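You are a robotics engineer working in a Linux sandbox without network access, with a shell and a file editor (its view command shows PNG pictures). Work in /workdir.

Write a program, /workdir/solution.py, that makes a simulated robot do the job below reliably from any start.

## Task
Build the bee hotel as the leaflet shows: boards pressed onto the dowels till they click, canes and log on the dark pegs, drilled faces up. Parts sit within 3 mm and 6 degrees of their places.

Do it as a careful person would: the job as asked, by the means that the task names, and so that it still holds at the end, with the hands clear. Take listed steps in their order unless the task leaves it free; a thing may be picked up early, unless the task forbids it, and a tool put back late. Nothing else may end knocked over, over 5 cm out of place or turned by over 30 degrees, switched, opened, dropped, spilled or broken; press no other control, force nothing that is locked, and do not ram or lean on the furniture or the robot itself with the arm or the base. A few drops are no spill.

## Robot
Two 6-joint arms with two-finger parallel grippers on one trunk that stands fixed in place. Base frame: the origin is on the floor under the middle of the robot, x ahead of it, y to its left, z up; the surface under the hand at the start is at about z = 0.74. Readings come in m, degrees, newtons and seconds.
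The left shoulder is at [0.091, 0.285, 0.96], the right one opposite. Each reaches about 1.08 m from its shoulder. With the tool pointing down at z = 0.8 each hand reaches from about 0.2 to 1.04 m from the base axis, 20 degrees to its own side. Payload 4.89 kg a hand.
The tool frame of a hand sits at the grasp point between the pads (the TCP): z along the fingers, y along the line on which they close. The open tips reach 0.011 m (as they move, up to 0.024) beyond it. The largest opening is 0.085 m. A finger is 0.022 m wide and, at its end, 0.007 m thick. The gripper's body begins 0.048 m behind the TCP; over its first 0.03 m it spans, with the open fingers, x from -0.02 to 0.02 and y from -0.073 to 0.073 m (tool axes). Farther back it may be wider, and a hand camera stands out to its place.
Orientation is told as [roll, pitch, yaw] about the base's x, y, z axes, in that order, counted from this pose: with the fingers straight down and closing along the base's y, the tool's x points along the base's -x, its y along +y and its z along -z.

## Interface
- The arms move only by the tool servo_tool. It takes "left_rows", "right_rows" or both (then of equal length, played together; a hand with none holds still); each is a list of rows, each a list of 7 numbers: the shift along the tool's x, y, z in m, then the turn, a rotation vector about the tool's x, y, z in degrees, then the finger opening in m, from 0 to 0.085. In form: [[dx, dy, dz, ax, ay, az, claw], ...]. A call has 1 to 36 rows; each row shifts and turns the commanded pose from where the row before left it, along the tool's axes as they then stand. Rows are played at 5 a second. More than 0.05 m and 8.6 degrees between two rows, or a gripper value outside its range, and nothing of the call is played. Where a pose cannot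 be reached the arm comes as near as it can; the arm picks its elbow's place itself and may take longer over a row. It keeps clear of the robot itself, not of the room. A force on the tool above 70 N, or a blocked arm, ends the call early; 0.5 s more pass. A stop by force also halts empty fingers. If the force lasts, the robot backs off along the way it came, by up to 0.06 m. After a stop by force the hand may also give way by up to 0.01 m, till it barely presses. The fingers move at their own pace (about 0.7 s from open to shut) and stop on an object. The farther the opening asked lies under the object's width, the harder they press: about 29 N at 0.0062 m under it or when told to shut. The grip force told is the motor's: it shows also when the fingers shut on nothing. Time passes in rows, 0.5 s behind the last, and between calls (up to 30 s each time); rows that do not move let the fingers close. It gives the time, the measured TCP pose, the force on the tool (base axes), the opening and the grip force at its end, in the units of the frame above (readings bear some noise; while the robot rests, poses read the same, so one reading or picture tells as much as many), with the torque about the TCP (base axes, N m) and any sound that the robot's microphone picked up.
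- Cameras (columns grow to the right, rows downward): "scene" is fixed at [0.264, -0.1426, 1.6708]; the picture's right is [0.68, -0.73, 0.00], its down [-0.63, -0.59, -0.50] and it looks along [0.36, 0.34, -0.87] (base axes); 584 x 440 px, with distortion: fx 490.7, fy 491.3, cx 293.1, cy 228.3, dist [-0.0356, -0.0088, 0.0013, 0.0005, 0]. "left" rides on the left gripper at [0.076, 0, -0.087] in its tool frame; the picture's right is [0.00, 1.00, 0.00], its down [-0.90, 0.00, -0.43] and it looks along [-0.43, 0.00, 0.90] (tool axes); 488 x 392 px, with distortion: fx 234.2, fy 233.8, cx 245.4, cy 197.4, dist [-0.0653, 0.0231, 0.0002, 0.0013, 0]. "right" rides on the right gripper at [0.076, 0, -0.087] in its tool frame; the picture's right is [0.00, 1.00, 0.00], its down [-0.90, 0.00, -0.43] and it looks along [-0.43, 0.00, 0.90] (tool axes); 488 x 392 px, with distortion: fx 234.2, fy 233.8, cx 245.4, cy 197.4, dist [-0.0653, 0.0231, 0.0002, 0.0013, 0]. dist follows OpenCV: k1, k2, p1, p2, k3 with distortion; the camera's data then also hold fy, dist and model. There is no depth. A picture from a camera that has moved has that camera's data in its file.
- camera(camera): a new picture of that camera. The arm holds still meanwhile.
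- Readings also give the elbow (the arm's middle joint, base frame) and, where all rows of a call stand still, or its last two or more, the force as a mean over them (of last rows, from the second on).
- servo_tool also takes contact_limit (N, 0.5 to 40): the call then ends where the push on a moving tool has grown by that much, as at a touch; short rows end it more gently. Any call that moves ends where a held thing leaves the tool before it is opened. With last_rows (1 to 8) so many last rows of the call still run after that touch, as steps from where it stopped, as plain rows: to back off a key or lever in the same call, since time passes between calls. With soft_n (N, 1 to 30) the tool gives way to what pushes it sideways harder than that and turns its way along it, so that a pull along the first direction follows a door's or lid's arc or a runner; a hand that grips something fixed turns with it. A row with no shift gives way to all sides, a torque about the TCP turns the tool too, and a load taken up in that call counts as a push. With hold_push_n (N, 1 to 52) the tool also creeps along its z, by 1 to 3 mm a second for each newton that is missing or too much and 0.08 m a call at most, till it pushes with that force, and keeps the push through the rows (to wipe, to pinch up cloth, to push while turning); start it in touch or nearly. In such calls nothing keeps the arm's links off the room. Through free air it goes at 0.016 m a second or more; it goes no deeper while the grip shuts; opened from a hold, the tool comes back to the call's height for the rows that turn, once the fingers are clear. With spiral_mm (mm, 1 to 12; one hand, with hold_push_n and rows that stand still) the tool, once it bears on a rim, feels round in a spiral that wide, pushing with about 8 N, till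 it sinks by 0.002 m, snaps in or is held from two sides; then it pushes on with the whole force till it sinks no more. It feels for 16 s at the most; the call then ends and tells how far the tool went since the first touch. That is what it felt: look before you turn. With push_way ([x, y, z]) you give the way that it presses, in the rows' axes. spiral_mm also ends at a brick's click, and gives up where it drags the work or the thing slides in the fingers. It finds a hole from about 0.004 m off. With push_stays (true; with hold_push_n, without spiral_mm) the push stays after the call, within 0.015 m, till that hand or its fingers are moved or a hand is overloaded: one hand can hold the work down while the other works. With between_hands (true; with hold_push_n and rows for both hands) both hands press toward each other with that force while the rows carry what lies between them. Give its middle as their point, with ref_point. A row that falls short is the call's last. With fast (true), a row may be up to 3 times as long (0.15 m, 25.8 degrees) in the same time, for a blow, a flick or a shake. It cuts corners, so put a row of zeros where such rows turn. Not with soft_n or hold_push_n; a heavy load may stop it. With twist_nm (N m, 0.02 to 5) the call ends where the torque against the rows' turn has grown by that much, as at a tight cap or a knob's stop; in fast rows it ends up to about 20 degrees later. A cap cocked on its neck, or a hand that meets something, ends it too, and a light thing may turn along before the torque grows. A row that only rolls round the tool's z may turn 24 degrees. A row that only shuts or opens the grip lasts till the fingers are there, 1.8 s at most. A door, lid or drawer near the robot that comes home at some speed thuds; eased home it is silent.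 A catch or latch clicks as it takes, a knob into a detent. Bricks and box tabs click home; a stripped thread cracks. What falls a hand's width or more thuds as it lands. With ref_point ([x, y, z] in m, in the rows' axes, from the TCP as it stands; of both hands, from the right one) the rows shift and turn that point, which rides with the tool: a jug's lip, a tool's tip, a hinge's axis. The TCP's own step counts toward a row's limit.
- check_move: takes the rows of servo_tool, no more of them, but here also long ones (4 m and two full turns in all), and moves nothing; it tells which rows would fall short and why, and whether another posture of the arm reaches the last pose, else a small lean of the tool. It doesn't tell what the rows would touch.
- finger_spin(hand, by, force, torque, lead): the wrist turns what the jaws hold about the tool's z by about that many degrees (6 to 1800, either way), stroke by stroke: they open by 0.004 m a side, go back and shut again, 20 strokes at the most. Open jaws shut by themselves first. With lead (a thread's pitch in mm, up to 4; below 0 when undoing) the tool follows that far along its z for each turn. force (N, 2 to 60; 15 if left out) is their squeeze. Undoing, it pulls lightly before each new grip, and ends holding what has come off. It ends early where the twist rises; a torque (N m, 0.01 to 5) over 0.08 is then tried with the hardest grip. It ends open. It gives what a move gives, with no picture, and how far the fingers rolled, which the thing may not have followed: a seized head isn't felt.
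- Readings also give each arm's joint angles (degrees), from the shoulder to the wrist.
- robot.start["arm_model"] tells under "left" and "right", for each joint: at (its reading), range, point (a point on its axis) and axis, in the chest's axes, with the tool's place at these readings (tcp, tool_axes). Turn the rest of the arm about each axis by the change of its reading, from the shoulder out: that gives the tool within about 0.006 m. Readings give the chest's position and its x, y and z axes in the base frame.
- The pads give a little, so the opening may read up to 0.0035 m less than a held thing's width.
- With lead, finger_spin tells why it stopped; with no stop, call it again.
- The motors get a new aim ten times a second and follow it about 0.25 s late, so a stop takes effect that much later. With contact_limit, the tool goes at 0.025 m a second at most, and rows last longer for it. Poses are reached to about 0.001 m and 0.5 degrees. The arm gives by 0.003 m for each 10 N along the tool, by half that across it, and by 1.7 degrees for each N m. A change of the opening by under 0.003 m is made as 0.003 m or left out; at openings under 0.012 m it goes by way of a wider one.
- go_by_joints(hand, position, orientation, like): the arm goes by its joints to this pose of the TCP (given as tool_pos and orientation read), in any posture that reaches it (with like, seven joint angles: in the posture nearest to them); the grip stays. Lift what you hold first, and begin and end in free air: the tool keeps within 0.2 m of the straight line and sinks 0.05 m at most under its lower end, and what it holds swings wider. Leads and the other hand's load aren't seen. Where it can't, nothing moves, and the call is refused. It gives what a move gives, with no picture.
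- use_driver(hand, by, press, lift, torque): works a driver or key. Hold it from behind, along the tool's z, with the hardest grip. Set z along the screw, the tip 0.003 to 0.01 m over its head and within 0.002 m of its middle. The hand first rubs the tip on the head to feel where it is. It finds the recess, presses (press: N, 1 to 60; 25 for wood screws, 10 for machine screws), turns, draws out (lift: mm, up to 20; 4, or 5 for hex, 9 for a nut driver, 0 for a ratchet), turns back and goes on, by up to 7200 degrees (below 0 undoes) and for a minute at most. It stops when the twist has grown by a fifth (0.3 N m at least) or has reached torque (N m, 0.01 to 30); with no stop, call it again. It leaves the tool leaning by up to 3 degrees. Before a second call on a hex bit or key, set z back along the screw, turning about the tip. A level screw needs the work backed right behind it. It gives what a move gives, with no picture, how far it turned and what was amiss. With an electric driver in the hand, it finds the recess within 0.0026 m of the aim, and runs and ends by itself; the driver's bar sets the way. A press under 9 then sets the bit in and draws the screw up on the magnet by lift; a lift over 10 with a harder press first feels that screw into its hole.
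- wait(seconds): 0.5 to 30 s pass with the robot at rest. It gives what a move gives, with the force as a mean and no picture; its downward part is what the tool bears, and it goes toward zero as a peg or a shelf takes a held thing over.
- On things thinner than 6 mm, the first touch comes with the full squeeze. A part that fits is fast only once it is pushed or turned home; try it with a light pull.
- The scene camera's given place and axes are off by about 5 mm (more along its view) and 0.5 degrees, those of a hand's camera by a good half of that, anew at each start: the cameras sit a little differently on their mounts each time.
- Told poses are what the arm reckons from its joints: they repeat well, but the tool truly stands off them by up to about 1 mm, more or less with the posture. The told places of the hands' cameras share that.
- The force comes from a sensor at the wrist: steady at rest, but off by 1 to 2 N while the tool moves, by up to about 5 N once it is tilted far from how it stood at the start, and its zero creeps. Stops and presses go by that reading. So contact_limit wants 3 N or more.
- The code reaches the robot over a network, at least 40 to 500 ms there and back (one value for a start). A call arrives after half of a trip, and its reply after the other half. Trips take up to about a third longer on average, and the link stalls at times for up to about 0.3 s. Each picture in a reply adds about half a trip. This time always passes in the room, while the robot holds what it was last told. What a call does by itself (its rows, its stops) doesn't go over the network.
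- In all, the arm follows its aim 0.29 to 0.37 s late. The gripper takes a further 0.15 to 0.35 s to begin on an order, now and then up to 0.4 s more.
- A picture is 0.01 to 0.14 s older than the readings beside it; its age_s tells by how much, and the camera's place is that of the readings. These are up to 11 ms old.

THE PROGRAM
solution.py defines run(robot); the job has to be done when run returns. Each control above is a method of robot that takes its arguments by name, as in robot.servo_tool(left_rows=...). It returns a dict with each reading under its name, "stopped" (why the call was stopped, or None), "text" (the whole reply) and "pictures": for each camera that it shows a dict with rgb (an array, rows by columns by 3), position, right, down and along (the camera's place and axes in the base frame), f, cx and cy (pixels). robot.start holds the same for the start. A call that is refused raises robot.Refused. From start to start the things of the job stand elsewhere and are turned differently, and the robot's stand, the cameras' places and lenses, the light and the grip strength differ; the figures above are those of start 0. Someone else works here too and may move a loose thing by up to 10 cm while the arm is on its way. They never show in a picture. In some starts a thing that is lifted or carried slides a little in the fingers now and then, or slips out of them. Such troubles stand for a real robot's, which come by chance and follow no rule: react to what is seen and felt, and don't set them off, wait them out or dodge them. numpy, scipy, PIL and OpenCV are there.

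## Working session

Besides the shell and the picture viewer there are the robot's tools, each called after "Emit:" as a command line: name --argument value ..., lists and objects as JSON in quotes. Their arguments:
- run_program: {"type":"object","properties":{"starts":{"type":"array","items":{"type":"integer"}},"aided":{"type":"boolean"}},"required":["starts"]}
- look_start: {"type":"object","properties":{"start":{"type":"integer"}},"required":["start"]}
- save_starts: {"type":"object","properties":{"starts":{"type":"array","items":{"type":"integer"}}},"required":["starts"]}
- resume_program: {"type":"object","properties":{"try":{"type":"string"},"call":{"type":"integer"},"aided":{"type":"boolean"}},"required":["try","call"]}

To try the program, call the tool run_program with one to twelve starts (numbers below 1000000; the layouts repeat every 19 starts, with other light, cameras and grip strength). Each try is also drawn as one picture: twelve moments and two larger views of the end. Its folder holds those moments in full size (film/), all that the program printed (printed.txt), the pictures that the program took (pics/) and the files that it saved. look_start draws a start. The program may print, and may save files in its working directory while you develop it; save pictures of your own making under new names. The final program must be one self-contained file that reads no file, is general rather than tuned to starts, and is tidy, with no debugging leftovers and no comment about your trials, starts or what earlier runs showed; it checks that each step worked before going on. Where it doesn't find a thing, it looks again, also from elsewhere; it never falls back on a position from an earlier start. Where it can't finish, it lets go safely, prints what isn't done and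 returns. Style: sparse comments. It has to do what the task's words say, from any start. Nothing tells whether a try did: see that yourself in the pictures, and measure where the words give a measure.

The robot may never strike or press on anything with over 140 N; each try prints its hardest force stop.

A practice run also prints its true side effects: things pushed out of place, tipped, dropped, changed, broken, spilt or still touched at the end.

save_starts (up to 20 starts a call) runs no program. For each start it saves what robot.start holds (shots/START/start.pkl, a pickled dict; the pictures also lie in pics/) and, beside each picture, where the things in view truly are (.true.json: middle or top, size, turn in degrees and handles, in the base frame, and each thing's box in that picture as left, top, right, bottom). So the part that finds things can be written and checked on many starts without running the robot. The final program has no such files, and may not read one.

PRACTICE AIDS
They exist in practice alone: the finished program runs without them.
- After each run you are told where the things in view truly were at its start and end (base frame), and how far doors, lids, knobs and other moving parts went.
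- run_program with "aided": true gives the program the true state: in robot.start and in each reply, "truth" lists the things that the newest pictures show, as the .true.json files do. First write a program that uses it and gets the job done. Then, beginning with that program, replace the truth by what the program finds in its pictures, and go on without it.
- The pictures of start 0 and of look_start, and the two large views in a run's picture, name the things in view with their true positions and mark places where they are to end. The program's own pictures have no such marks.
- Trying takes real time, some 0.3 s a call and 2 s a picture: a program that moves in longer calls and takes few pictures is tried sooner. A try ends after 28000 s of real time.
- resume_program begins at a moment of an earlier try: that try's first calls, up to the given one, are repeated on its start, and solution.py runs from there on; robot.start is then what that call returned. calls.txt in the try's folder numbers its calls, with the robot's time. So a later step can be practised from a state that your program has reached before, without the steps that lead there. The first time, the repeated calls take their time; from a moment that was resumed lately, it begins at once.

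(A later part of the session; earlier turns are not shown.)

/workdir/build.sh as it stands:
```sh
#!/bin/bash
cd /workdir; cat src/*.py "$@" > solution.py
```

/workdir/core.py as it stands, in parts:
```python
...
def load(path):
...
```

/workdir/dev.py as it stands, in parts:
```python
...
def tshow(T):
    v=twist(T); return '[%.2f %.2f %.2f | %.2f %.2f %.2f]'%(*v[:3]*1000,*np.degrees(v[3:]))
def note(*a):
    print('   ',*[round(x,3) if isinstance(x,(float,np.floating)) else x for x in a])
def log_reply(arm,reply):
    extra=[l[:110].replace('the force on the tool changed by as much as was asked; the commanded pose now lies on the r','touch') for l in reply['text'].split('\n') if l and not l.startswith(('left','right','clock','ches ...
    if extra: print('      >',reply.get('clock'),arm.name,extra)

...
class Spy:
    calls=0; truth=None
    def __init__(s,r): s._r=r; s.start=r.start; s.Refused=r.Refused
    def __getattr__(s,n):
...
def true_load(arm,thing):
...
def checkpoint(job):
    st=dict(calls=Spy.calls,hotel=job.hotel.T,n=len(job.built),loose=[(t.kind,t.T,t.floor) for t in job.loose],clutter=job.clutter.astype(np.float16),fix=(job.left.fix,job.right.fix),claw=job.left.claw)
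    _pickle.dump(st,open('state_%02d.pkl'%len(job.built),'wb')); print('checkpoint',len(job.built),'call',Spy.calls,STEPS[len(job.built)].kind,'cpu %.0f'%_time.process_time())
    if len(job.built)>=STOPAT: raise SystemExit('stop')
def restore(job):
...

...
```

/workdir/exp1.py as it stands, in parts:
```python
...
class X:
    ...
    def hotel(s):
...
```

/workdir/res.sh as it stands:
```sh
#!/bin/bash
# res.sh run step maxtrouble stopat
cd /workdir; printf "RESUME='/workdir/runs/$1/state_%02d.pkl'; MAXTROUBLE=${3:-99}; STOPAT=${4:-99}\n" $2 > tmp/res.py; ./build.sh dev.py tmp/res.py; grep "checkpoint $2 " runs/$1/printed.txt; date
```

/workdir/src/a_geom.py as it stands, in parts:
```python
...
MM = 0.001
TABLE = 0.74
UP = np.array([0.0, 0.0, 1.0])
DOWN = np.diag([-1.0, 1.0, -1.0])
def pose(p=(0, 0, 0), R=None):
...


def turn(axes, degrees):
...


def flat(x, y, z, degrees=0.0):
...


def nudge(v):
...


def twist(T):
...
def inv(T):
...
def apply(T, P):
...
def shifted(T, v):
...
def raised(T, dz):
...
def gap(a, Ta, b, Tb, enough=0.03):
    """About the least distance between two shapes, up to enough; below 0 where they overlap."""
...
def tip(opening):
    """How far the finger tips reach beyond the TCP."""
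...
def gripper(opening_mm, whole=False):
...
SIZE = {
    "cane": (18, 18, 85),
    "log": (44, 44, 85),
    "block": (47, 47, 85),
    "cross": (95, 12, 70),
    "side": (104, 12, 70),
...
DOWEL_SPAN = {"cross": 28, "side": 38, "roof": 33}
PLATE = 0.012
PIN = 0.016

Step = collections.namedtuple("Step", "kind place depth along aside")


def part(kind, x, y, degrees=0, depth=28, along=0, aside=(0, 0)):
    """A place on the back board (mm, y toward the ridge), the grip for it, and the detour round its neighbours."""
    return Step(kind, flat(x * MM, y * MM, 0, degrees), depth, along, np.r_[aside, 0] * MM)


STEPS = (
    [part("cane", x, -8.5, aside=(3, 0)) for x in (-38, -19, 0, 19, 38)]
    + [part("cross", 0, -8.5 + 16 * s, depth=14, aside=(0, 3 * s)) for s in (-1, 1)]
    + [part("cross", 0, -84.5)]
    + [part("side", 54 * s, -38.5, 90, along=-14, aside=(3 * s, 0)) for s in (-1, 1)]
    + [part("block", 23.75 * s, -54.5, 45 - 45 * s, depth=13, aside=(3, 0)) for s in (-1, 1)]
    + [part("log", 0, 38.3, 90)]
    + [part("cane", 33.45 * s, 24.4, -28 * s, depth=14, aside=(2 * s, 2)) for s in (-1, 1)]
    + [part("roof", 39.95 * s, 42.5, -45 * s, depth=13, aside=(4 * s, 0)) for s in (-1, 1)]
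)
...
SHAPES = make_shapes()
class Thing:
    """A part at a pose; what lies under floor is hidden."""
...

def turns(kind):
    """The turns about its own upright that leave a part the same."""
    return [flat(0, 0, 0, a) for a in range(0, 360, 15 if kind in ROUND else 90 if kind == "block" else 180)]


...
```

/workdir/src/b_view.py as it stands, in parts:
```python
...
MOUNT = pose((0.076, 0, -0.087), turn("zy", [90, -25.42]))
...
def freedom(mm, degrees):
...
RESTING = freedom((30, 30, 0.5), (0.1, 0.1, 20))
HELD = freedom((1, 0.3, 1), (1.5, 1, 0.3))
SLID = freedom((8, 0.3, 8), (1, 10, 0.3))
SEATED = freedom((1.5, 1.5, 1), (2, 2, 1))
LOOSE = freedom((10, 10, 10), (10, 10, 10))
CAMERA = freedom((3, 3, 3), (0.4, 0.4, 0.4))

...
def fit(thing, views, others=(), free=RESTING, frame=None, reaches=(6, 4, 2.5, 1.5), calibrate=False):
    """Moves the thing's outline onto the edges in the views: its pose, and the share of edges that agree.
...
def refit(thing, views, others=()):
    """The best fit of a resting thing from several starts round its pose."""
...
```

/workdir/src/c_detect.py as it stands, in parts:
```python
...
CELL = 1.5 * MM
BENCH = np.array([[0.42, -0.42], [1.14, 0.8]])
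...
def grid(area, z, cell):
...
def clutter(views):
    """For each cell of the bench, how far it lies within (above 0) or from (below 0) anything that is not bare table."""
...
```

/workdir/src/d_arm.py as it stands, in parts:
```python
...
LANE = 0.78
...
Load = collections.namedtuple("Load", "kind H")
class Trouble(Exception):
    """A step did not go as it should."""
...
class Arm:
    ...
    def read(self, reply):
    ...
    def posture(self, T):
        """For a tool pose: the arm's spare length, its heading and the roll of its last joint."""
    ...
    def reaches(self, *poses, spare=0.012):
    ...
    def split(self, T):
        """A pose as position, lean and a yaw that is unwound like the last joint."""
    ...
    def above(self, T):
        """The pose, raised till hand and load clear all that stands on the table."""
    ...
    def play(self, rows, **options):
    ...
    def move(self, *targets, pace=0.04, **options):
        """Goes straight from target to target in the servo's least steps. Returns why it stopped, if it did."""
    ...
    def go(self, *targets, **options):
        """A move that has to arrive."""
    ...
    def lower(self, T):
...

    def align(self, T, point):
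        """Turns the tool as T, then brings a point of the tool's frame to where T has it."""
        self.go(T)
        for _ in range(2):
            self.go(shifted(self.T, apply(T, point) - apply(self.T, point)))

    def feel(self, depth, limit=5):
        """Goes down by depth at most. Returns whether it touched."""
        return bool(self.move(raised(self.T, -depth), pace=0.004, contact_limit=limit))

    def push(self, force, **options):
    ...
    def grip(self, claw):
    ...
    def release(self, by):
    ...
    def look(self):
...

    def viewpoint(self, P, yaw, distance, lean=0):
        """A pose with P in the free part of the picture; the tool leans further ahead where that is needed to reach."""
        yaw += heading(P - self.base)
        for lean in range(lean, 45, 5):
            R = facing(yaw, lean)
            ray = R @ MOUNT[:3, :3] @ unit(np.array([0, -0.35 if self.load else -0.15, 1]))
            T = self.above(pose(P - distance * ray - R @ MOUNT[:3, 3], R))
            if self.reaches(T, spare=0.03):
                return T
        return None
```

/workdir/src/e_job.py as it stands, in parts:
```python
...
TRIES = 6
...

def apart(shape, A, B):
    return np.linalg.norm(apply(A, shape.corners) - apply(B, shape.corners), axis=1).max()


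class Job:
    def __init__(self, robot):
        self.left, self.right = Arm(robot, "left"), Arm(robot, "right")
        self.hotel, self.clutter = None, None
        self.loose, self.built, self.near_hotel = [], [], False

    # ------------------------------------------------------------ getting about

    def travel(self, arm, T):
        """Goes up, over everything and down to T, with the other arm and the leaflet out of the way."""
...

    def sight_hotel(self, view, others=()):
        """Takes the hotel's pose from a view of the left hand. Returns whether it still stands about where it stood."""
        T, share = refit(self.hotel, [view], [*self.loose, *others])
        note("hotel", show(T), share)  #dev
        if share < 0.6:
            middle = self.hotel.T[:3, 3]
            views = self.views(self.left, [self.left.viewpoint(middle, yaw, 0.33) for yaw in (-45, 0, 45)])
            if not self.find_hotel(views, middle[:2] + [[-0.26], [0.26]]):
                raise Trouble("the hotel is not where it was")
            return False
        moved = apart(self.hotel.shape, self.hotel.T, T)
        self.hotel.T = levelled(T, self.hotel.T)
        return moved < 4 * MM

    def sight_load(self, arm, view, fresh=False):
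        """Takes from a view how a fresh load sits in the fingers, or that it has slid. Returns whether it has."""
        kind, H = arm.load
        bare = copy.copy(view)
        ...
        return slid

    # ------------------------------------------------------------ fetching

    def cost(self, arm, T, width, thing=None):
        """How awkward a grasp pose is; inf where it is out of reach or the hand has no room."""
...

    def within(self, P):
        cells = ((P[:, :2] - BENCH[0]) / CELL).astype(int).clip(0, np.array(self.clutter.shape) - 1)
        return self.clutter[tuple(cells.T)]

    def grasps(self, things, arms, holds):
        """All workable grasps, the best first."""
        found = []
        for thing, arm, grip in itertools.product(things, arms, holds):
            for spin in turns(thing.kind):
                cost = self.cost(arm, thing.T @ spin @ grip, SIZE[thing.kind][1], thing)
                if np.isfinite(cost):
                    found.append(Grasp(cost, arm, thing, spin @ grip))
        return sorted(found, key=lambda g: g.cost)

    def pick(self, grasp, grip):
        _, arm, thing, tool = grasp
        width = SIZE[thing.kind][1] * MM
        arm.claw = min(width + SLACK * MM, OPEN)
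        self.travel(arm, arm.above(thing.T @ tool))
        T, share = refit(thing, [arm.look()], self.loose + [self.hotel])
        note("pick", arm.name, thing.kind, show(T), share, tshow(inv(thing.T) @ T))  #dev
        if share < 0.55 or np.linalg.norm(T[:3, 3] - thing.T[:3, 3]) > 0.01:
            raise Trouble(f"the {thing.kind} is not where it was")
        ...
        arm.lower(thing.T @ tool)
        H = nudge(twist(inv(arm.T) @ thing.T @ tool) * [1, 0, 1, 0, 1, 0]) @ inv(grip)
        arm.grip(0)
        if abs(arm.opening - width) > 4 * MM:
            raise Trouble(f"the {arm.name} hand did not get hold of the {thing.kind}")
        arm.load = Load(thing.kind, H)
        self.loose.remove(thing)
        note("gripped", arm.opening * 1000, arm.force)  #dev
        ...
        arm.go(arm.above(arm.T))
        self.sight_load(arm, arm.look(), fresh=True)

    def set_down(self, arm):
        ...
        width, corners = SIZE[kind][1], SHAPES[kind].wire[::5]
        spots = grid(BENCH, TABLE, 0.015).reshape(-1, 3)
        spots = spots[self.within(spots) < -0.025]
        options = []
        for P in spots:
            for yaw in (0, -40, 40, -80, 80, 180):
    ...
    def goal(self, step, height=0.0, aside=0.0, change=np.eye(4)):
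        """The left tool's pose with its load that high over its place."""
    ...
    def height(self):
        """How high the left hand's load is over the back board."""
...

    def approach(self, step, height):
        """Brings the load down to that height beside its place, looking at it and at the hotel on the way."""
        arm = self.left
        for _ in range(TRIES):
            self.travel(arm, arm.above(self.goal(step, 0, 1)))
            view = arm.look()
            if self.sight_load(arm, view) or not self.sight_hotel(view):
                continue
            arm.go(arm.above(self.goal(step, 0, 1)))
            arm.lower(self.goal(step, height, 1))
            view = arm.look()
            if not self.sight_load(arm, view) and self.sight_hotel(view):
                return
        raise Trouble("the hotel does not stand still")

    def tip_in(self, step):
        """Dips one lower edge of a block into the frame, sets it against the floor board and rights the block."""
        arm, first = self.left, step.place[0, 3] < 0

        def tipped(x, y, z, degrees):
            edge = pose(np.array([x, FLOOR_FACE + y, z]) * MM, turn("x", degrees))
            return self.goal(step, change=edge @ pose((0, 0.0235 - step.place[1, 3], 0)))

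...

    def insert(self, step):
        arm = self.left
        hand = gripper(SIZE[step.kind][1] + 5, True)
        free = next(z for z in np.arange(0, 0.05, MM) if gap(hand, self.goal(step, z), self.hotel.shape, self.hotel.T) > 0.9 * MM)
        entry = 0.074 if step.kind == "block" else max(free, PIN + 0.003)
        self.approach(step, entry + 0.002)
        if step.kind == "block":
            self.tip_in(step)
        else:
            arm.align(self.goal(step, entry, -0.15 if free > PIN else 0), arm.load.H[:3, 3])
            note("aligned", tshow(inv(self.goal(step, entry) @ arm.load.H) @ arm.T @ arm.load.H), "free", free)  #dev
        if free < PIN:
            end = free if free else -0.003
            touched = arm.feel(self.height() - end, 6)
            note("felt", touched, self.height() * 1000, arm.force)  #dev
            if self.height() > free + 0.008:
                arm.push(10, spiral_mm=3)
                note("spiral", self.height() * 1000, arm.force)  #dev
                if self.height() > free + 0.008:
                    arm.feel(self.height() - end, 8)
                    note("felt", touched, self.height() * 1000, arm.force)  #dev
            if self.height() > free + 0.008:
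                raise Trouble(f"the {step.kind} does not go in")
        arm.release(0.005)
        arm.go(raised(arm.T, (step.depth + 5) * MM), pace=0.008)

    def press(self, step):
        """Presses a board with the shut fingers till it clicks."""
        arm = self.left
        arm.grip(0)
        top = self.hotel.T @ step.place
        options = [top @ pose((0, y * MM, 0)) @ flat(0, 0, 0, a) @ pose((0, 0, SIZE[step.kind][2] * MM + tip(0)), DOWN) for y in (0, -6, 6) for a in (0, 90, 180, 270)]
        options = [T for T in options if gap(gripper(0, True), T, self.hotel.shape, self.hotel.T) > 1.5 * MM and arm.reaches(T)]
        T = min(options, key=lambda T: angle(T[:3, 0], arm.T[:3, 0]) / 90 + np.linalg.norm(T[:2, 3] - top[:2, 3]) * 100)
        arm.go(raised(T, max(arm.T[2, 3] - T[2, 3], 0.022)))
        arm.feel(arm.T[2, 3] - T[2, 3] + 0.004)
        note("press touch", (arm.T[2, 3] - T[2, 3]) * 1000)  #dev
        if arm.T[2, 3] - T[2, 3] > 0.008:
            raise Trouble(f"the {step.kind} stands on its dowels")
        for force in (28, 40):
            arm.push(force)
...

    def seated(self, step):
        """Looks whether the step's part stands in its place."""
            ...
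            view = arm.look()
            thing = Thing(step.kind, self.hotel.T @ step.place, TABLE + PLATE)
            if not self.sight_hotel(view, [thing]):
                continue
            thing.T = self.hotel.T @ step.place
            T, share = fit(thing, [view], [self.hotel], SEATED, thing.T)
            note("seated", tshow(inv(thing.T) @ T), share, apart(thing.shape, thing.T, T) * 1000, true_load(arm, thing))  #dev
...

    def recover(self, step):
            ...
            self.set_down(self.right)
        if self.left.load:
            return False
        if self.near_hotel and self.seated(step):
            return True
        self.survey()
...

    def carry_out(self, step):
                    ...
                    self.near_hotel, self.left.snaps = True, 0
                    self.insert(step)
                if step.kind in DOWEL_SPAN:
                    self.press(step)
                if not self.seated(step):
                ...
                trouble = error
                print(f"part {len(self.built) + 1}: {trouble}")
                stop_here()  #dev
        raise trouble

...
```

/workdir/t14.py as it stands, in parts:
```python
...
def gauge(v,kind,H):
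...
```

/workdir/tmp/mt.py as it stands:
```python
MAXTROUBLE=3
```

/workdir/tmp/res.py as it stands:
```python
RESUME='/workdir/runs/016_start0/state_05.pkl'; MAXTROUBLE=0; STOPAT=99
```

```bash
cd /workdir && python3 - <<'E'
p='src/a_geom.py'; s=open(p).read()
s=s.replace('depth=14, aside=(0, 3 * s)','depth=15, aside=(0, 3 * s)')
s=s.replace('45 - 45 * s, depth=13','45 - 45 * s, depth=20')
s=s.replace('-28 * s, depth=14','-28 * s, depth=18')
s=s.replace('-45 * s, depth=13','-45 * s, depth=17')
open(p,'w').write(s)
p='src/b_view.py'; s=open(p).read()
s=s.replace('''HELD = freedom((1, 0.3, 1), (1.5, 1, 0.3))
SLID = freedom((8, 0.3, 8), (1, 10, 0.3))''','''HELD = freedom((1.5, 0.3, 3), (1.5, 1.5, 0.3))''')
s=s.replace('''LOOSE = freedom((10, 10, 10), (10, 10, 10))
''','')
open(p,'w').write(s)

p='src/d_arm.py'; s=open(p).read()
a=s.index('    def align('); b=s.index('    def feel(')
s=s[:a]+'''    def align(self, T, point):
        """Turns the tool as T, then brings a point of the tool's frame to where T has it."""
        self.go(T)
        for _ in range(8):
            error = apply(inv(self.T) @ T, point) - point
            if np.abs(error[:2]).max() < 0.35 * MM:
                return
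            self.play([np.r_[error, 0, 0, 0]])

'''+s[b:]
s=s.replace('''    def viewpoint(''','''    def gauge(self, view, anew=True):
        """Fits the load in a view. Takes its pose in the fingers anew, or tells whether it seems to have slid."""
        kind, H = self.load
        bare = copy.copy(view)
        bare.hand = gripper(round(self.opening / MM))
        pads, fits = view.tool @ pose((0, 0, 0.02)), []
        for down, pitch in itertools.product((0, 4, 8, 12), (0, -6, 6)):
            start = pads @ pose((0, 0, down * MM), turn("y", pitch)) @ inv(pads) @ view.tool @ H
            T, share = fit(Thing(kind, start), [bare], (), HELD, pads)
            fits.append((share - 0.005 * (down + 2 * abs(pitch)), inv(view.tool) @ T))
        share, best = max(fits, key=lambda f: f[0])
        same = fit(Thing(kind, view.tool @ H), [bare], (), HELD / 3, pads, (2, 1.5))[1]
        note("load", "anew" * anew, tshow(inv(H) @ best), share, same, true_load(self, Thing(kind, view.tool @ H)))  #dev
        if anew and share > 0.5:
            self.load = Load(kind, best)
        return share > max(same + 0.1, 0.5) and apart(SHAPES[kind], H, best) > 2.5 * MM

    def viewpoint(''')
open(p,'w').write(s)

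p='src/e_job.py'; s=open(p).read()
a=s.index('def apart('); b=s.index('class Job:')
apart=s[a:b]; s=s[:a]+s[b:]
a=s.index('    def sight_load('); b=s.index('    # ------------------------------------------------------------ fetching')
s=s[:a]+'''    def within(self, P):
        cells = ((P[:, :2] - BENCH[0]) / CELL).astype(int).clip(0, np.array(self.clutter.shape) - 1)
        return self.clutter[tuple(cells.T)]

    def bare_spots(self):
        spots = grid(BENCH, TABLE, 0.015).reshape(-1, 3)
        return spots[(self.within(spots) < -0.025) & (np.linalg.norm(spots - self.hotel.T[:3, 3], axis=1) > 0.13)]

    def gauge_load(self):
        """Measures the left hand's load against bare table, and grips it anew if little of it is left in the fingers."""
        arm = self.left
        T = arm.above(arm.T)
        eye, foot = (T @ MOUNT)[:3, 3], (T @ arm.load.H)[:3, 3]
        behind = eye + (foot - eye) * (eye[2] - TABLE) / (eye[2] - foot[2])
        spots = self.bare_spots()
        costs = np.linalg.norm(spots - behind, axis=1) + 6 * np.maximum(self.within(spots), -0.05)
        poses = (shifted(T, P - behind) for P in spots[np.argsort(costs)])
        self.travel(arm, next((W for W in poses if W[0, 3] < LANE and arm.reaches(W)), T))
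        arm.gauge(arm.look())

'''+s[b:]
a=s.index('    def within(self, P):',s.index('def cost(')); b=s.index('    def grasps(')
s=s[:a]+s[b:]
s=s.replace('''        H = nudge(twist(inv(arm.T) @ thing.T @ tool) * [1, 0, 1, 0, 1, 0]) @ inv(grip)
        arm.grip(0)
''','''        arm.grip(0)
''')
s=s.replace('''        arm.load = Load(thing.kind, H)
''','''        arm.load = Load(thing.kind, nudge(twist(inv(arm.T) @ thing.T @ tool) * [1, 0, 1, 0, 1, 0]) @ inv(grip))
''')
s=s.replace('self.sight_load(arm, arm.look(), fresh=True)','arm.gauge(arm.look())')
s=s.replace('if share < 0.55 or np.linalg.norm(T[:3, 3] - thing.T[:3, 3]) > 0.01','if share < 0.48 or np.linalg.norm(T[:3, 3] - thing.T[:3, 3]) > 0.01')
s=s.replace('''        spots = grid(BENCH, TABLE, 0.015).reshape(-1, 3)
        spots = spots[self.within(spots) < -0.025]
        options = []
        for P in spots:''','''        options = []
        for P in self.bare_spots():''')
a=s.index('    def approach('); b=s.index('    def tip_in(')
s=s[:a]+'''    def approach(self, step, height):
        """Brings the load down to that height beside its place, looking at it and at the hotel on the way."""
        arm, gauged = self.left, 0
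        for _ in range(TRIES):
            self.travel(arm, arm.above(self.goal(step, 0, 1)))
            for low in (False, True):
                if low:
                    arm.go(arm.above(self.goal(step, 0, 1)))
                    arm.lower(self.goal(step, height, 1))
                view = arm.look()
                if gauged < 2 and arm.gauge(view, anew=False):
                    note("SLID")  #dev
                    self.gauge_load()
                    gauged += 1
                    break
                if not self.sight_hotel(view):
                    break
            else:
                return
        raise Trouble("the hotel does not stand still")

'''+s[b:]
a=s.index('    def insert('); b=s.index('    def seated(')
s=s[:a]+'''    def insert(self, step):
        """Sets the load in its place, or lets it sink there from where the fingers run out of room."""
        arm = self.left
        hand = gripper(SIZE[step.kind][1] + 5, True)
        free = next(z for z in np.arange(0, 0.06, MM) if gap(hand, self.goal(step, z), self.hotel.shape, self.hotel.T) > 0.9 * MM)
        entry = 0.076 if step.kind == "block" else max(free, PIN + 0.005)
        self.approach(step, entry + 0.002)
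        if step.kind == "block":
            self.tip_in(step)
        else:
            arm.align(self.goal(step, entry, -0.1 * step.blind), arm.load.H[:3, 3])
            note("aligned", tshow(inv(self.goal(step, entry) @ arm.load.H) @ arm.T @ arm.load.H), "free", free)  #dev
        if not step.blind:
            end, enough = free or -0.004, max(free + 0.003, 0.008)
            touched = arm.feel(self.height() - end, 6)
            note("felt", touched, self.height() * 1000, arm.force)  #dev
            if self.height() > enough:
                arm.push(10, spiral_mm=3)
                note("spiral", self.height() * 1000, arm.force)  #dev
            if self.height() > enough:
                arm.feel(self.height() - end, 8)
            if self.height() > enough:
                raise Trouble(f"the {step.kind} does not go in")
        arm.release(0.005)
        arm.move(raised(arm.T, (step.depth + 5) * MM), pace=0.008)
        return free < 2 * MM

    def fingers_at(self, place, x, y, z, opening=0, degrees=0):
        """The left tool's pose with the finger tips at that point (mm) of a place's frame."""
        T = self.hotel.T @ place @ pose(np.array([x, y, z]) * MM + tip(opening * MM) * UP)
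        return min((T @ flat(0, 0, 0, degrees + a) @ pose(R=DOWN) for a in (0, 180)), key=lambda T: abs(self.left.posture(T)[2]))

    def touch(self, step):
        """Sets the shut fingers on the part's top. Returns the tool's pose for a part that is home."""
        arm = self.left
        options = [self.fingers_at(step.place, 0, y, SIZE[step.kind][2], 0, a) for y in (0, -6, 6) for a in (0, 90)]
        T = next((T for T in options if gap(gripper(0, True), T, self.hotel.shape, self.hotel.T) > 1.5 * MM), options[0])
        arm.grip(0)
        arm.go(raised(T, max(arm.T[2, 3] - T[2, 3], 0.022)))
        if not arm.feel(arm.T[2, 3] - T[2, 3] + 0.005):
            raise Trouble(f"the {step.kind} is not felt in its place")
        note("press touch", (arm.T[2, 3] - T[2, 3]) * 1000)  #dev
        return T

    def square_up(self, step, way):
        """Brings a board that stands on its dowels flush with the row of canes: at one end, or at its face for way 0."""
        arm, side = self.left, np.sign(step.aside[1])
        if way:
            opening, y, start, end = 9, -8 * side, 66 * way, 56.5 * way
        else:
            width = 43 if side > 0 else 30
            opening, y, start, end = width + 20, (5 - width / 2) * side, 0, 0
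        arm.go(raised(arm.T, 0.025), pace=0.01)
        arm.claw = opening * MM
        arm.go(self.fingers_at(step.place, start, y, 105, opening))
        arm.lower(self.fingers_at(step.place, start, y, 52, opening))
        if way:
            arm.move(self.fingers_at(step.place, end, y, 52, opening), pace=0.002, contact_limit=8)
            arm.move(self.fingers_at(step.place, start, y, 52, opening), pace=0.004)
        else:
            arm.grip((width - 2) * MM)
            arm.grip(opening * MM)
        arm.go(raised(arm.T, 0.06), pace=0.02)
        self.sight_hotel(arm.look())

    def press(self, step):
        """Presses a board till it clicks, any other part lightly, and feels whether it is home."""
        arm = self.left
        T = self.touch(step)
        for way in (0, 1, -1, 0) if step.blind else ():
            if arm.T[2, 3] - T[2, 3] > 0.005:
                self.square_up(step, way)
                T = self.touch(step)
        if arm.T[2, 3] - T[2, 3] > 0.009:
            raise Trouble(f"the {step.kind} stands too high")
        for force in (28, 40) if step.kind in DOWEL_SPAN else (10,) * (arm.T[2, 3] - T[2, 3] > MM):
            arm.push(force)
            note("pressed", force, (arm.T[2, 3] - T[2, 3]) * 1000, arm.snaps)  #dev
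            if arm.snaps:
                break
        proud = arm.T[2, 3] - T[2, 3]
        arm.move(raised(arm.T, 0.03), pace=0.01)
        if proud > 2 * MM or step.kind in DOWEL_SPAN and not arm.snaps and proud > 0.5 * MM:
            raise Trouble(f"the {step.kind} is not home")

'''+s[b:]
s=s.replace('''                    self.insert(step)
                if step.kind in DOWEL_SPAN:
                    self.press(step)''','''                    bottomed = self.insert(step)
                if inside or not bottomed or step.kind in DOWEL_SPAN:
                    self.press(step)''')
s=s.replace('''        if self.left.load:
            return False
''','''        if self.left.load:
            self.gauge_load()
            return False
''')
open(p,'w').write(s)
p='src/a_geom.py'; s=open(p).read()
s=s.replace('def turns(',apart+'def turns(')
s=s.replace('"kind place depth along aside")','"kind place depth along aside blind")')
s=s.replace('aside=(0, 0)):\n    """A place on the back board (mm, y toward the ridge), the grip for it, and the detour round its neighbours."""','aside=(0, 0), blind=False):\n    """A place on the back board (mm, y toward the ridge), the grip for it, and the detour round its neighbours.\n\n    At a blind place the neighbours keep the fingers too high to feel for the dowels.\n    """')
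s=s.replace('np.r_[aside, 0] * MM)','np.r_[aside, 0] * MM, blind)')
s=s.replace('aside=(0, 3 * s))','aside=(0, 3 * s), blind=True)')
open(p,'w').write(s)
E
cat > exp7.py <<'E'
def run(robot):
    robot=Spy(robot); job=Job(robot); restore(job); step=STEPS[6]
    job.left.move(raised(job.left.T,0.03)); job.sight_hotel(job.left.look())
    job.press(step); print(job.seated(step))
E
./res.sh 019_start1 6; ./build.sh dev.py tmp/res.py exp7.py; sed -n '157,182p' runs/019_start1/calls.txt | tr '\n' ' '
```

```text
checkpoint 6 call 157 cross cpu 42
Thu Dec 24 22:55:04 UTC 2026
157 311.3 s camera 158 318.1 s servo_tool 159 318.3 s camera 160 319.5 s servo_tool 161 323.1 s servo_tool 162 324.9 s servo_tool 163 326.6 s servo_tool 164 328.5 s servo_tool 165 328.7 s camera 166 333.3 s servo_tool 167 333.4 s camera 168 335.5 s servo_tool 169 339.9 s servo_tool 170 340.1 s camera 171 343.0 s servo_tool 172 344.1 s servo_tool 173 345.8 s servo_tool 174 347.2 s servo_tool 175 348.9 s servo_tool 176 352.9 s servo_tool 177 355.1 s servo_tool 178 356.8 s servo_tool 179 358.5 s servo_tool 180 359.6 s servo_tool 181 360.8 s servo_tool 182 362.5 s servo_tool 
```

Emit:
resume_program --try "019_start1" --call 177 --aided true

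```text
start 1: the program ran to its end; ended at 462 s after 45 calls; force stops 0; side effects: none; picture: runs/021_start1/film.png
truly, at the start (base frame, m): back board middle [0.832, 0.268, 0.796], turned 4.0 degrees; cross board middle [0.615, 0.428, 0.783], turned -89.0 degrees; cross board middle [0.675, 0.43, 0.783], turned -89.0 degrees; cross board middle [0.735, 0.431, 0.783], turned -89.0 degrees; side board middle [0.704, 0.107, 0.783], turned -78.0 degrees; roof board middle [0.774, 0.595, 0.798], turned -128.0 degrees; side board middle [0.716, 0.048, 0.783], turned -78.0 degrees; roof board middle [0.826, 0.554, 0.798], turned -128.0 degrees; drilled block middle [0.921, 0.035, 0.782], turned 62.0 degrees; drilled block middle [0.644, -0.031, 0.782], turned -50.0 degrees; drilled log middle [0.669, 0.284, 0.782], turned -135.0 degrees; bamboo cane middle [0.732, -0.034, 0.794], turned -101.0 degrees; bamboo cane middle [0.723, -0.081, 0.794], turned -101.0 degrees; bamboo cane middle [0.713, -0.128, 0.794], turned -101.0 degrees; bamboo cane middle [0.779, -0.043, 0.794], turned -101.0 degrees; bamboo cane middle [0.77, -0.09, 0.794], turned -101.0 degrees
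truly, at the end (base frame, m): back board middle [0.832, 0.268, 0.796], turned 4.0 degrees; cross board middle [0.834, 0.243, 0.787], turned -176.0 degrees; cross board middle [0.675, 0.43, 0.783], turned -89.0 degrees; cross board middle [0.831, 0.275, 0.787], turned -175.0 degrees; side board middle [0.704, 0.107, 0.783], turned -78.0 degrees; roof board middle [0.774, 0.595, 0.798], turned -128.0 degrees; side board middle [0.716, 0.048, 0.783], turned -78.0 degrees; roof board middle [0.826, 0.554, 0.798], turned -128.0 degrees; drilled block middle [0.921, 0.035, 0.782], turned 62.0 degrees; drilled block middle [0.644, -0.031, 0.782], turned -50.0 degrees; drilled log middle [0.669, 0.284, 0.782], turned -135.0 degrees; bamboo cane middle [0.794, 0.256, 0.795], turned -53.0 degrees; bamboo cane middle [0.832, 0.259, 0.795], turned -54.0 degrees; bamboo cane middle [0.814, 0.257, 0.795], turned -126.0 degrees; bamboo cane middle [0.852, 0.26, 0.795], turned -54.0 degrees; bamboo cane middle [0.871, 0.262, 0.795], turned -58.0 degrees
      > 355.1 left ['stopped in row 8 (left hand): the force on the tool changed by as much as was asked; the commanded pose now li']
      > 355.1 right ['stopped in row 8 (left hand): the force on the tool changed by as much as was asked; the commanded pose now li']
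    hotel [830.3 267.0 751.1 | 0.00 -0.04 4.36] 0.598
    find_hotel [0.7, 0.2, 0.37, 0.32, 0.2, 0.7]
      > 385.7 left ['stopped in row 34 (left hand): the force on the tool changed by as much as was asked; the commanded pose now l']
    press touch 13.617
    hotel [830.4 266.8 751.3 | 0.12 -0.03 4.30] 0.757
      > 409.4 left ['stopped in row 8 (left hand): the force on the tool changed by as much as was asked; the commanded pose now li']
    press touch 13.817
    hotel [830.8 266.8 750.9 | 0.25 -0.14 4.36] 0.7
      > 432.7 left ['stopped in row 10 (left hand): the force on the tool changed by as much as was asked; the commanded pose now l']
    press touch 13.717
    hotel [830.4 267.0 751.5 | 0.07 0.01 4.10] 0.776
      > 456.1 left ['stopped in row 12 (left hand): the force on the tool changed by as much as was asked; the commanded pose now l']
    press touch 0.917
      > 458.2 left ['heard: snap']
    pressed 28 -0.383 1
    hotel [830.9 266.9 751.1 | 0.04 -0.06 4.24] 0.81
    seated [-0.12 0.15 -0.83 | 0.43 -0.17 0.20] 0.742 1.198 true [0.7 0.6 0. ] tilt 0
True
```

```bash
cd /workdir && python3 - <<'E'
p='src/e_job.py'; s=open(p).read()
s=s.replace('def sight_hotel(self, view, others=()):','def sight_hotel(self, view, step=None):')
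s=s.replace('''        T, share = refit(self.hotel, [view], [*self.loose, *others])
''','''        newest = [Thing(step.kind, self.hotel.T @ step.place)] if step else []
        T, share = refit(self.hotel, [view], self.loose + newest)
''')
s=s.replace('''        if share < 0.6:
            middle''','''        if share < 0.55:
            middle''')
s=s.replace('''        self.sight_hotel(arm.look())
''','''        self.sight_hotel(arm.look(), step)
''')
s=s.replace('''            thing = Thing(step.kind, self.hotel.T @ step.place, TABLE + PLATE)
            if not self.sight_hotel(view, [thing]):
                continue
            thing.T = self.hotel.T @ step.place
''','''            if not self.sight_hotel(view, step):
                continue
            thing = Thing(step.kind, self.hotel.T @ step.place, TABLE + PLATE)
''')
s=s.replace('''                print(f"part {len(self.built) + 1}: {trouble}")
''','''                print(f"part {len(self.built) + 1}: {trouble}")
                note("TROUBLE", trouble)  #dev
''')
open(p,'w').write(s)
s=open('dev.py').read()
s=s.replace("def note(*a):\n    print('   ',*[round(x,3) if isinstance(x,(float,np.floating)) else x for x in a])","_LOG=None\ndef note(*a):\n    print(*[round(x,3) if isinstance(x,(float,np.floating)) else x for x in a],file=_LOG,flush=True)")
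s=s.replace("print('      >',reply","note('      >',reply")
s=s.replace("print('checkpoint'","note('checkpoint'")
s=s.replace("    def __init__(s,r): s._r=r;","    def __init__(s,r): global _LOG; _LOG=open('log.txt','w'); s._r=r;")
open('dev.py','w').write(s)
s=open('res.sh').read().replace('printed.txt','*.txt -h'); open('res.sh','w').write(s)
open('summ.py','w').write('''import sys,re,glob
for d in sorted(sum([glob.glob('runs/'+a+'*') for a in sys.argv[1:]],[])):
    out=[];n=-1;mins={}
    for l in open(d+'/log.txt'):
        w=l.split()
        if not w: continue
        if w[0]=='checkpoint': n=int(w[1])
        def mn(k,v):
            if v<mins.get(k,(9,))[0]: mins[k]=(v,n)
        if w[0]=='hotel': mn('hotel',float(w[-1]))
        if w[0]=='pick': mn('pick',float(l.split(']')[1].split()[0]))
        if w[0]=='seated': mn('seated',float(l.split(']')[1].split()[0]))
        if w[0]=='load' and w[1]=='anew':
            mn('load',float(l.split(']')[1].split()[0]))
            z=float(w[4])
            if abs(z)>2.8: out.append(f'{n}:z{z:.0f}')
        if w[0]=='TROUBLE': out.append(f'{n}:!'+' '.join(w[1:])[:60])
        if w[0]=='SLID': out.append(f'{n}:SLID')
        if w[0]=='find_hotel' : out.append(f'{n}:find')
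        if w[0]=='set_down': out.append(f'{n}:relay')
        if w[0]=='spiral': out.append(f'{n}:sp{last:.0f}>{float(w[1]):.0f}')
        if w[0]=='felt': last=float(w[2])
        if w[0]=='press' and float(w[2])>2.5: out.append(f'{n}:touch{float(w[2]):.0f}')
        if w[0]=='pressed' and w[1]=='40': out.append(f'{n}:p40')
        if w[0]=='>' and 'thud' in l: out.append(f'{n}:THUD')
    print(d[5:],'n=%d'%n,mins,'\\n   ',', '.join(out))
''')
E
echo "MAXTROUBLE=4" > tmp/mt.py; ./build.sh dev.py tmp/mt.py
```

```text
(no output)
```

Emit:
run_program --starts '[3,5,6,7,8,9]' --aided true

```text
start 3: the program crashed; ended at 929 s after 422 calls; force stops 0; side effects: bh block1 is still touched; picture: runs/022_start3/film.png
truly, at the start (base frame, m): back board middle [0.689, 0.326, 0.796], turned 79.0 degrees; cross board middle [0.682, 0.498, 0.783], turned -95.0 degrees; cross board middle [0.742, 0.493, 0.783], turned -95.0 degrees; cross board middle [0.802, 0.488, 0.783], turned -95.0 degrees; side board middle [0.757, 0.168, 0.783], turned -97.0 degrees; roof board middle [0.79, 0.643, 0.798], turned -96.0 degrees; side board middle [0.75, 0.109, 0.783], turned -97.0 degrees; roof board middle [0.856, 0.636, 0.798], turned -96.0 degrees; drilled block middle [0.874, 0.285, 0.782], turned -167.0 degrees; drilled block middle [0.617, 0.094, 0.782], turned -103.0 degrees; drilled log middle [0.556, -0.047, 0.782], turned -127.0 degrees; bamboo cane middle [0.729, -0.028, 0.794], turned -97.0 degrees; bamboo cane middle [0.723, -0.075, 0.794], turned -97.0 degrees; bamboo cane middle [0.718, -0.123, 0.794], turned -97.0 degrees; bamboo cane middle [0.777, -0.033, 0.794], turned -97.0 degrees; bamboo cane middle [0.771, -0.081, 0.794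], turned -97.0 degrees
truly, at the end (base frame, m): back board middle [0.694, 0.331, 0.796], turned 80.0 degrees; cross board middle [0.718, 0.327, 0.787], turned -100.0 degrees; cross board middle [0.777, 0.316, 0.787], turned -100.0 degrees; cross board middle [0.687, 0.332, 0.787], turned -100.0 degrees; side board middle [0.742, 0.377, 0.787], turned -100.0 degrees; side board middle [0.723, 0.271, 0.787], turned -100.0 degrees; roof board middle [0.856, 0.636, 0.798], turned -96.0 degrees; drilled block middle [0.874, 0.285, 0.782], turned -167.0 degrees; drilled block middle [0.744, 0.299, 0.794], turned -101.0 degrees; drilled log middle [0.556, -0.047, 0.782], turned -127.0 degrees; bamboo cane middle [0.696, 0.292, 0.795], turned 27.0 degrees; bamboo cane middle [0.703, 0.33, 0.795], turned 12.0 degrees; bamboo cane middle [0.7, 0.311, 0.795], turned -13.0 degrees; bamboo cane middle [0.706, 0.348, 0.795], turned 27.0 degrees; bamboo cane middle [0.71, 0.367, 0.795], turned 27.0 degrees; bamboo cane middle [0.765, -0.129, 0.794], turned -97.0 degrees
part 8: the cross left the left hand
part 9: the side does not go in
Traceback (most recent call last):
  File "solution.py", line 1222, in run
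    job.build()
    ~~~~~~~~~^^
  File "solution.py", line 1204, in build
    self.carry_out(step)
    ~~~~~~~~~~~~~~^^^^^^
  File "solution.py", line 1186, in carry_out
    self.press(step)
    ~~~~~~~~~~^^^^^^
  File "solution.py", line 1127, in press
    for force in (28, 40) if step.kind in DOWEL_SPAN else (10,) * (arm.T[2, 3] - T[2, 3] > MM):
                                                          ~~~~~~^~~~~~~~~~~~~~~~~~~~~~~~~~~~~~
TypeError: can't multiply sequence by non-int of type 'numpy.bool'

start 5: the program crashed; ended at 626 s after 347 calls; force stops 0; side effects: bh block0 is still touched; picture: runs/022_start5/film.png
truly, at the start (base frame, m): back board middle [0.766, 0.28, 0.796], turned -88.0 degrees; cross board middle [0.679, 0.437, 0.783], turned -69.0 degrees; cross board middle [0.735, 0.458, 0.783], turned -69.0 degrees; cross board middle [0.791, 0.479, 0.783], turned -69.0 degrees; side board middle [0.703, 0.124, 0.783], turned -78.0 degrees; roof board middle [0.646, 0.661, 0.798], turned -92.0 degrees; side board middle [0.715, 0.065, 0.783], turned -78.0 degrees; roof board middle [0.712, 0.658, 0.798], turned -92.0 degrees; drilled block middle [0.629, 0.243, 0.782], turned 86.0 degrees; drilled block middle [0.612, -0.024, 0.782], turned 6.0 degrees; drilled log middle [0.778, -0.222, 0.782], turned 80.0 degrees; bamboo cane middle [0.737, -0.014, 0.794], turned -105.0 degrees; bamboo cane middle [0.724, -0.06, 0.794], turned -105.0 degrees; bamboo cane middle [0.712, -0.106, 0.794], turned -105.0 degrees; bamboo cane middle [0.783, -0.026, 0.794], turned -105.0 degrees; bamboo cane middle [0.771, -0.073, 0.794], turned -105.0 degrees
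truly, at the end (base frame, m): back board middle [0.766, 0.274, 0.796], turned -88.0 degrees; cross board middle [0.741, 0.273, 0.787], turned -88.0 degrees; cross board middle [0.681, 0.271, 0.787], turned -88.0 degrees; cross board middle [0.773, 0.275, 0.787], turned -88.0 degrees; side board middle [0.729, 0.219, 0.787], turned -88.0 degrees; roof board middle [0.646, 0.661, 0.798], turned -92.0 degrees; side board middle [0.725, 0.327, 0.787], turned -88.0 degrees; roof board middle [0.712, 0.658, 0.798], turned -92.0 degrees; drilled block middle [0.711, 0.296, 0.794], turned 93.0 degrees; drilled block middle [0.612, -0.024, 0.782], turned 6.0 degrees; drilled log middle [0.778, -0.222, 0.782], turned 80.0 degrees; bamboo cane middle [0.757, 0.293, 0.795], turned -136.0 degrees; bamboo cane middle [0.757, 0.274, 0.795], turned -155.0 degrees; bamboo cane middle [0.756, 0.312, 0.795], turned -21.0 degrees; bamboo cane middle [0.758, 0.255, 0.795], turned -179.0 degrees; bamboo cane middle [0.759, 0.236, 0.795], turned -155.0 degrees
Traceback (most recent call last):
  File "solution.py", line 1222, in run
    job.build()
    ~~~~~~~~~^^
  File "solution.py", line 1204, in build
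    self.carry_out(step)
    ~~~~~~~~~~~~~~^^^^^^
  File "solution.py", line 1186, in carry_out
    self.press(step)
    ~~~~~~~~~~^^^^^^
  File "solution.py", line 1127, in press
    for force in (28, 40) if step.kind in DOWEL_SPAN else (10,) * (arm.T[2, 3] - T[2, 3] > MM):
                                                          ~~~~~~^~~~~~~~~~~~~~~~~~~~~~~~~~~~~~
TypeError: can't multiply sequence by non-int of type 'numpy.bool'

start 6: the program crashed; ended at 586 s after 280 calls; force stops 0; side effects: bh shelf0 on the floor; picture: runs/022_start6/film.png
truly, at the start (base frame, m): back board middle [0.614, 0.197, 0.796], turned -96.0 degrees; cross board middle [0.653, 0.421, 0.783], turned -82.0 degrees; cross board middle [0.712, 0.429, 0.783], turned -82.0 degrees; cross board middle [0.772, 0.438, 0.783], turned -82.0 degrees; side board middle [0.734, 0.061, 0.783], turned -91.0 degrees; roof board middle [0.648, 0.569, 0.798], turned -92.0 degrees; side board middle [0.734, 0.001, 0.783], turned -91.0 degrees; roof board middle [0.714, 0.567, 0.798], turned -92.0 degrees; drilled block middle [0.567, 0.025, 0.782], turned 93.0 degrees; drilled block middle [0.574, -0.172, 0.782], turned -105.0 degrees; drilled log middle [0.52, -0.095, 0.782], turned 55.0 degrees; bamboo cane middle [0.68, -0.094, 0.794], turned -109.0 degrees; bamboo cane middle [0.664, -0.139, 0.794], turned -109.0 degrees; bamboo cane middle [0.649, -0.185, 0.794], turned -109.0 degrees; bamboo cane middle [0.725, -0.109, 0.794], turned -109.0 degrees; bamboo cane middle [0.71, -0.155, 0.794], turned -109.0 degrees
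truly, at the end (base frame, m): back board middle [0.612, 0.196, 0.796], turned -96.0 degrees; cross board middle [0.263, 0.467, 0.048], turned -7.0 degrees; cross board middle [0.712, 0.429, 0.783], turned -82.0 degrees; cross board middle [0.55, 0.217, 0.768], turned 82.0 degrees; side board middle [0.734, 0.061, 0.783], turned -91.0 degrees; roof board middle [0.648, 0.569, 0.798], turned -92.0 degrees; side board middle [0.734, 0.001, 0.783], turned -91.0 degrees; roof board middle [0.714, 0.567, 0.798], turned -92.0 degrees; drilled block middle [0.567, 0.025, 0.782], turned 93.0 degrees; drilled block middle [0.574, -0.172, 0.782], turned -105.0 degrees; drilled log middle [0.52, -0.095, 0.782], turned 55.0 degrees; bamboo cane middle [0.605, 0.216, 0.795], turned -149.0 degrees; bamboo cane middle [0.603, 0.197, 0.795], turned -164.0 degrees; bamboo cane middle [0.606, 0.235, 0.795], turned -40.0 degrees; bamboo cane middle [0.601, 0.178, 0.795], turned -145.0 degrees; bamboo cane middle [0.599, 0.159, 0.795], turned -145.0 degrees
part 6: the cross left the left hand
part 6: the cross is not felt in its place
part 6: the cross is not felt in its place
part 6: the cross is not felt in its place
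part 6: the cross is not felt in its place
too many troubles

start 7: the program crashed; ended at 764 s after 426 calls; force stops 0; side effects: bh block0 is still touched; picture: runs/022_start7/film.png
truly, at the start (base frame, m): back board middle [0.626, 0.206, 0.796], turned 0.0 degrees; cross board middle [0.673, 0.429, 0.783], turned -98.0 degrees; cross board middle [0.732, 0.42, 0.783], turned -98.0 degrees; cross board middle [0.791, 0.412, 0.783], turned -98.0 degrees; side board middle [0.829, 0.173, 0.783], turned -66.0 degrees; roof board middle [0.622, 0.575, 0.798], turned -63.0 degrees; side board middle [0.854, 0.118, 0.783], turned -66.0 degrees; roof board middle [0.68, 0.606, 0.798], turned -63.0 degrees; drilled block middle [0.583, -0.06, 0.782], turned -82.0 degrees; drilled block middle [0.556, 0.052, 0.782], turned -160.0 degrees; drilled log middle [0.715, -0.181, 0.782], turned 104.0 degrees; bamboo cane middle [0.718, -0.018, 0.794], turned -72.0 degrees; bamboo cane middle [0.733, -0.064, 0.794], turned -72.0 degrees; bamboo cane middle [0.747, -0.11, 0.794], turned -72.0 degrees; bamboo cane middle [0.764, -0.004, 0.794], turned -72.0 degrees; bamboo cane middle [0.778, -0.049, 0.794], turned -72.0 degrees
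truly, at the end (base frame, m): back board middle [0.673, 0.238, 0.796], turned 1.0 degrees; cross board middle [0.673, 0.213, 0.787], turned -180.0 degrees; cross board middle [0.674, 0.153, 0.787], turned -179.0 degrees; cross board middle [0.673, 0.245, 0.787], turned -180.0 degrees; side board middle [0.727, 0.199, 0.787], turned -179.0 degrees; roof board middle [0.622, 0.575, 0.798], turned -63.0 degrees; side board middle [0.619, 0.198, 0.787], turned -179.0 degrees; drilled block middle [0.649, 0.183, 0.794], turned -179.0 degrees; drilled block middle [0.556, 0.052, 0.782], turned -160.0 degrees; drilled log middle [0.715, -0.181, 0.782], turned 104.0 degrees; bamboo cane middle [0.635, 0.228, 0.795], turned -67.0 degrees; bamboo cane middle [0.654, 0.228, 0.795], turned -40.0 degrees; bamboo cane middle [0.692, 0.229, 0.795], turned -110.0 degrees; bamboo cane middle [0.711, 0.229, 0.795], turned -67.0 degrees; bamboo cane middle [0.778, -0.05, 0.794], turned -72.0 degrees; bamboo cane middle [0.793, -0.096, 0.794], turned -72.0 degrees
part 1: the cane does not go in
part 3: the cane does not go in
Traceback (most recent call last):
  File "solution.py", line 1222, in run
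    job.build()
    ~~~~~~~~~^^
  File "solution.py", line 1204, in build
    self.carry_out(step)
    ~~~~~~~~~~~~~~^^^^^^
  File "solution.py", line 1186, in carry_out
    self.press(step)
    ~~~~~~~~~~^^^^^^
  File "solution.py", line 1127, in press
    for force in (28, 40) if step.kind in DOWEL_SPAN else (10,) * (arm.T[2, 3] - T[2, 3] > MM):
                                                          ~~~~~~^~~~~~~~~~~~~~~~~~~~~~~~~~~~~~
TypeError: can't multiply sequence by non-int of type 'numpy.bool'

start 8: the program crashed; ended at 759 s after 356 calls; force stops 0; side effects: bh block0 is still touched; picture: runs/022_start8/film.png
truly, at the start (base frame, m): back board middle [0.768, 0.287, 0.796], turned -99.0 degrees; cross board middle [0.689, 0.451, 0.783], turned -77.0 degrees; cross board middle [0.748, 0.465, 0.783], turned -77.0 degrees; cross board middle [0.806, 0.478, 0.783], turned -77.0 degrees; side board middle [0.817, 0.121, 0.783], turned -93.0 degrees; roof board middle [0.671, 0.645, 0.798], turned -57.0 degrees; side board middle [0.814, 0.061, 0.783], turned -93.0 degrees; roof board middle [0.727, 0.681, 0.798], turned -57.0 degrees; drilled block middle [0.611, 0.219, 0.782], turned 43.0 degrees; drilled block middle [0.626, -0.048, 0.782], turned 103.0 degrees; drilled log middle [0.669, 0.128, 0.782], turned 170.0 degrees; bamboo cane middle [0.745, -0.032, 0.794], turned -99.0 degrees; bamboo cane middle [0.737, -0.079, 0.794], turned -99.0 degrees; bamboo cane middle [0.73, -0.127, 0.794], turned -99.0 degrees; bamboo cane middle [0.792, -0.04, 0.794], turned -99.0 degrees; bamboo cane middle [0.785, -0.087, 0.794], turned -99.0 degrees
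truly, at the end (base frame, m): back board middle [0.764, 0.279, 0.796], turned -97.0 degrees; cross board middle [0.74, 0.282, 0.787], turned -96.0 degrees; cross board middle [0.68, 0.288, 0.787], turned -96.0 degrees; cross board middle [0.771, 0.278, 0.787], turned -97.0 degrees; side board middle [0.719, 0.229, 0.787], turned -97.0 degrees; roof board middle [0.671, 0.645, 0.798], turned -57.0 degrees; side board middle [0.732, 0.337, 0.787], turned -96.0 degrees; drilled block middle [0.712, 0.307, 0.794], turned 84.0 degrees; drilled block middle [0.626, -0.048, 0.782], turned 103.0 degrees; drilled log middle [0.669, 0.128, 0.782], turned 170.0 degrees; bamboo cane middle [0.759, 0.318, 0.795], turned 7.0 degrees; bamboo cane middle [0.755, 0.279, 0.795], turned 15.0 degrees; bamboo cane middle [0.757, 0.299, 0.795], turned -17.0 degrees; bamboo cane middle [0.753, 0.26, 0.795], turned 14.0 degrees; bamboo cane middle [0.785, -0.087, 0.794], turned -99.0 degrees; bamboo cane middle [0.777, -0.134, 0.794], turned -99.0 degrees
Traceback (most recent call last):
  File "solution.py", line 1222, in run
    job.build()
    ~~~~~~~~~^^
  File "solution.py", line 1204, in build
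    self.carry_out(step)
    ~~~~~~~~~~~~~~^^^^^^
  File "solution.py", line 1186, in carry_out
    self.press(step)
    ~~~~~~~~~~^^^^^^
  File "solution.py", line 1127, in press
    for force in (28, 40) if step.kind in DOWEL_SPAN else (10,) * (arm.T[2, 3] - T[2, 3] > MM):
                                                          ~~~~~~^~~~~~~~~~~~~~~~~~~~~~~~~~~~~~
TypeError: can't multiply sequence by non-int of type 'numpy.bool'

start 9: the program crashed; ended at 838 s after 430 calls; force stops 0; side effects: bh block1 is still touched; picture: runs/022_start9/film.png
truly, at the start (base frame, m): back board middle [0.812, 0.305, 0.796], turned 112.0 degrees; cross board middle [0.637, 0.474, 0.783], turned -88.0 degrees; cross board middle [0.697, 0.476, 0.783], turned -88.0 degrees; cross board middle [0.757, 0.479, 0.783], turned -88.0 degrees; side board middle [0.784, 0.13, 0.783], turned -97.0 degrees; roof board middle [0.689, 0.629, 0.798], turned -64.0 degrees; side board middle [0.776, 0.07, 0.783], turned -97.0 degrees; roof board middle [0.749, 0.658, 0.798], turned -64.0 degrees; drilled block middle [0.598, 0.302, 0.782], turned -54.0 degrees; drilled block middle [0.916, -0.172, 0.782], turned -171.0 degrees; drilled log middle [0.593, -0.028, 0.782], turned -111.0 degrees; bamboo cane middle [0.78, 0.008, 0.794], turned -91.0 degrees; bamboo cane middle [0.78, -0.04, 0.794], turned -91.0 degrees; bamboo cane middle [0.779, -0.088, 0.794], turned -91.0 degrees; bamboo cane middle [0.828, 0.008, 0.794], turned -91.0 degrees; bamboo cane middle [0.828, -0.04, 0.794], turned -91.0 degrees
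truly, at the end (base frame, m): back board middle [0.814, 0.312, 0.796], turned 110.0 degrees; cross board middle [0.837, 0.32, 0.787], turned 110.0 degrees; cross board middle [0.894, 0.34, 0.787], turned 110.0 degrees; cross board middle [0.808, 0.309, 0.787], turned 110.0 degrees; side board middle [0.869, 0.274, 0.787], turned -70.0 degrees; roof board middle [0.689, 0.629, 0.798], turned -64.0 degrees; side board middle [0.832, 0.376, 0.787], turned -70.0 degrees; roof board middle [0.749, 0.658, 0.798], turned -64.0 degrees; drilled block middle [0.598, 0.302, 0.782], turned -54.0 degrees; drilled block middle [0.873, 0.308, 0.794], turned -69.0 degrees; drilled log middle [0.593, -0.028, 0.782], turned -111.0 degrees; bamboo cane middle [0.836, 0.279, 0.795], turned -117.0 degrees; bamboo cane middle [0.829, 0.297, 0.795], turned -117.0 degrees; bamboo cane middle [0.816, 0.333, 0.795], turned -122.0 degrees; bamboo cane middle [0.823, 0.315, 0.795], turned -137.0 degrees; bamboo cane middle [0.828, -0.039, 0.794], turned -91.0 degrees
part 5: the left hand did not get where it should: stopped in row 5 (left hand): the force on the tool changed by as much as was asked; the commanded pose now lies on the row's line, as far along as the tool got
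Traceback (most recent call last):
  File "solution.py", line 1222, in run
    job.build()
    ~~~~~~~~~^^
  File "solution.py", line 1204, in build
    self.carry_out(step)
    ~~~~~~~~~~~~~~^^^^^^
  File "solution.py", line 1186, in carry_out
    self.press(step)
    ~~~~~~~~~~^^^^^^
  File "solution.py", line 1127, in press
    for force in (28, 40) if step.kind in DOWEL_SPAN else (10,) * (arm.T[2, 3] - T[2, 3] > MM):
                                                          ~~~~~~^~~~~~~~~~~~~~~~~~~~~~~~~~~~~~
TypeError: can't multiply sequence by non-int of type 'numpy.bool'
```

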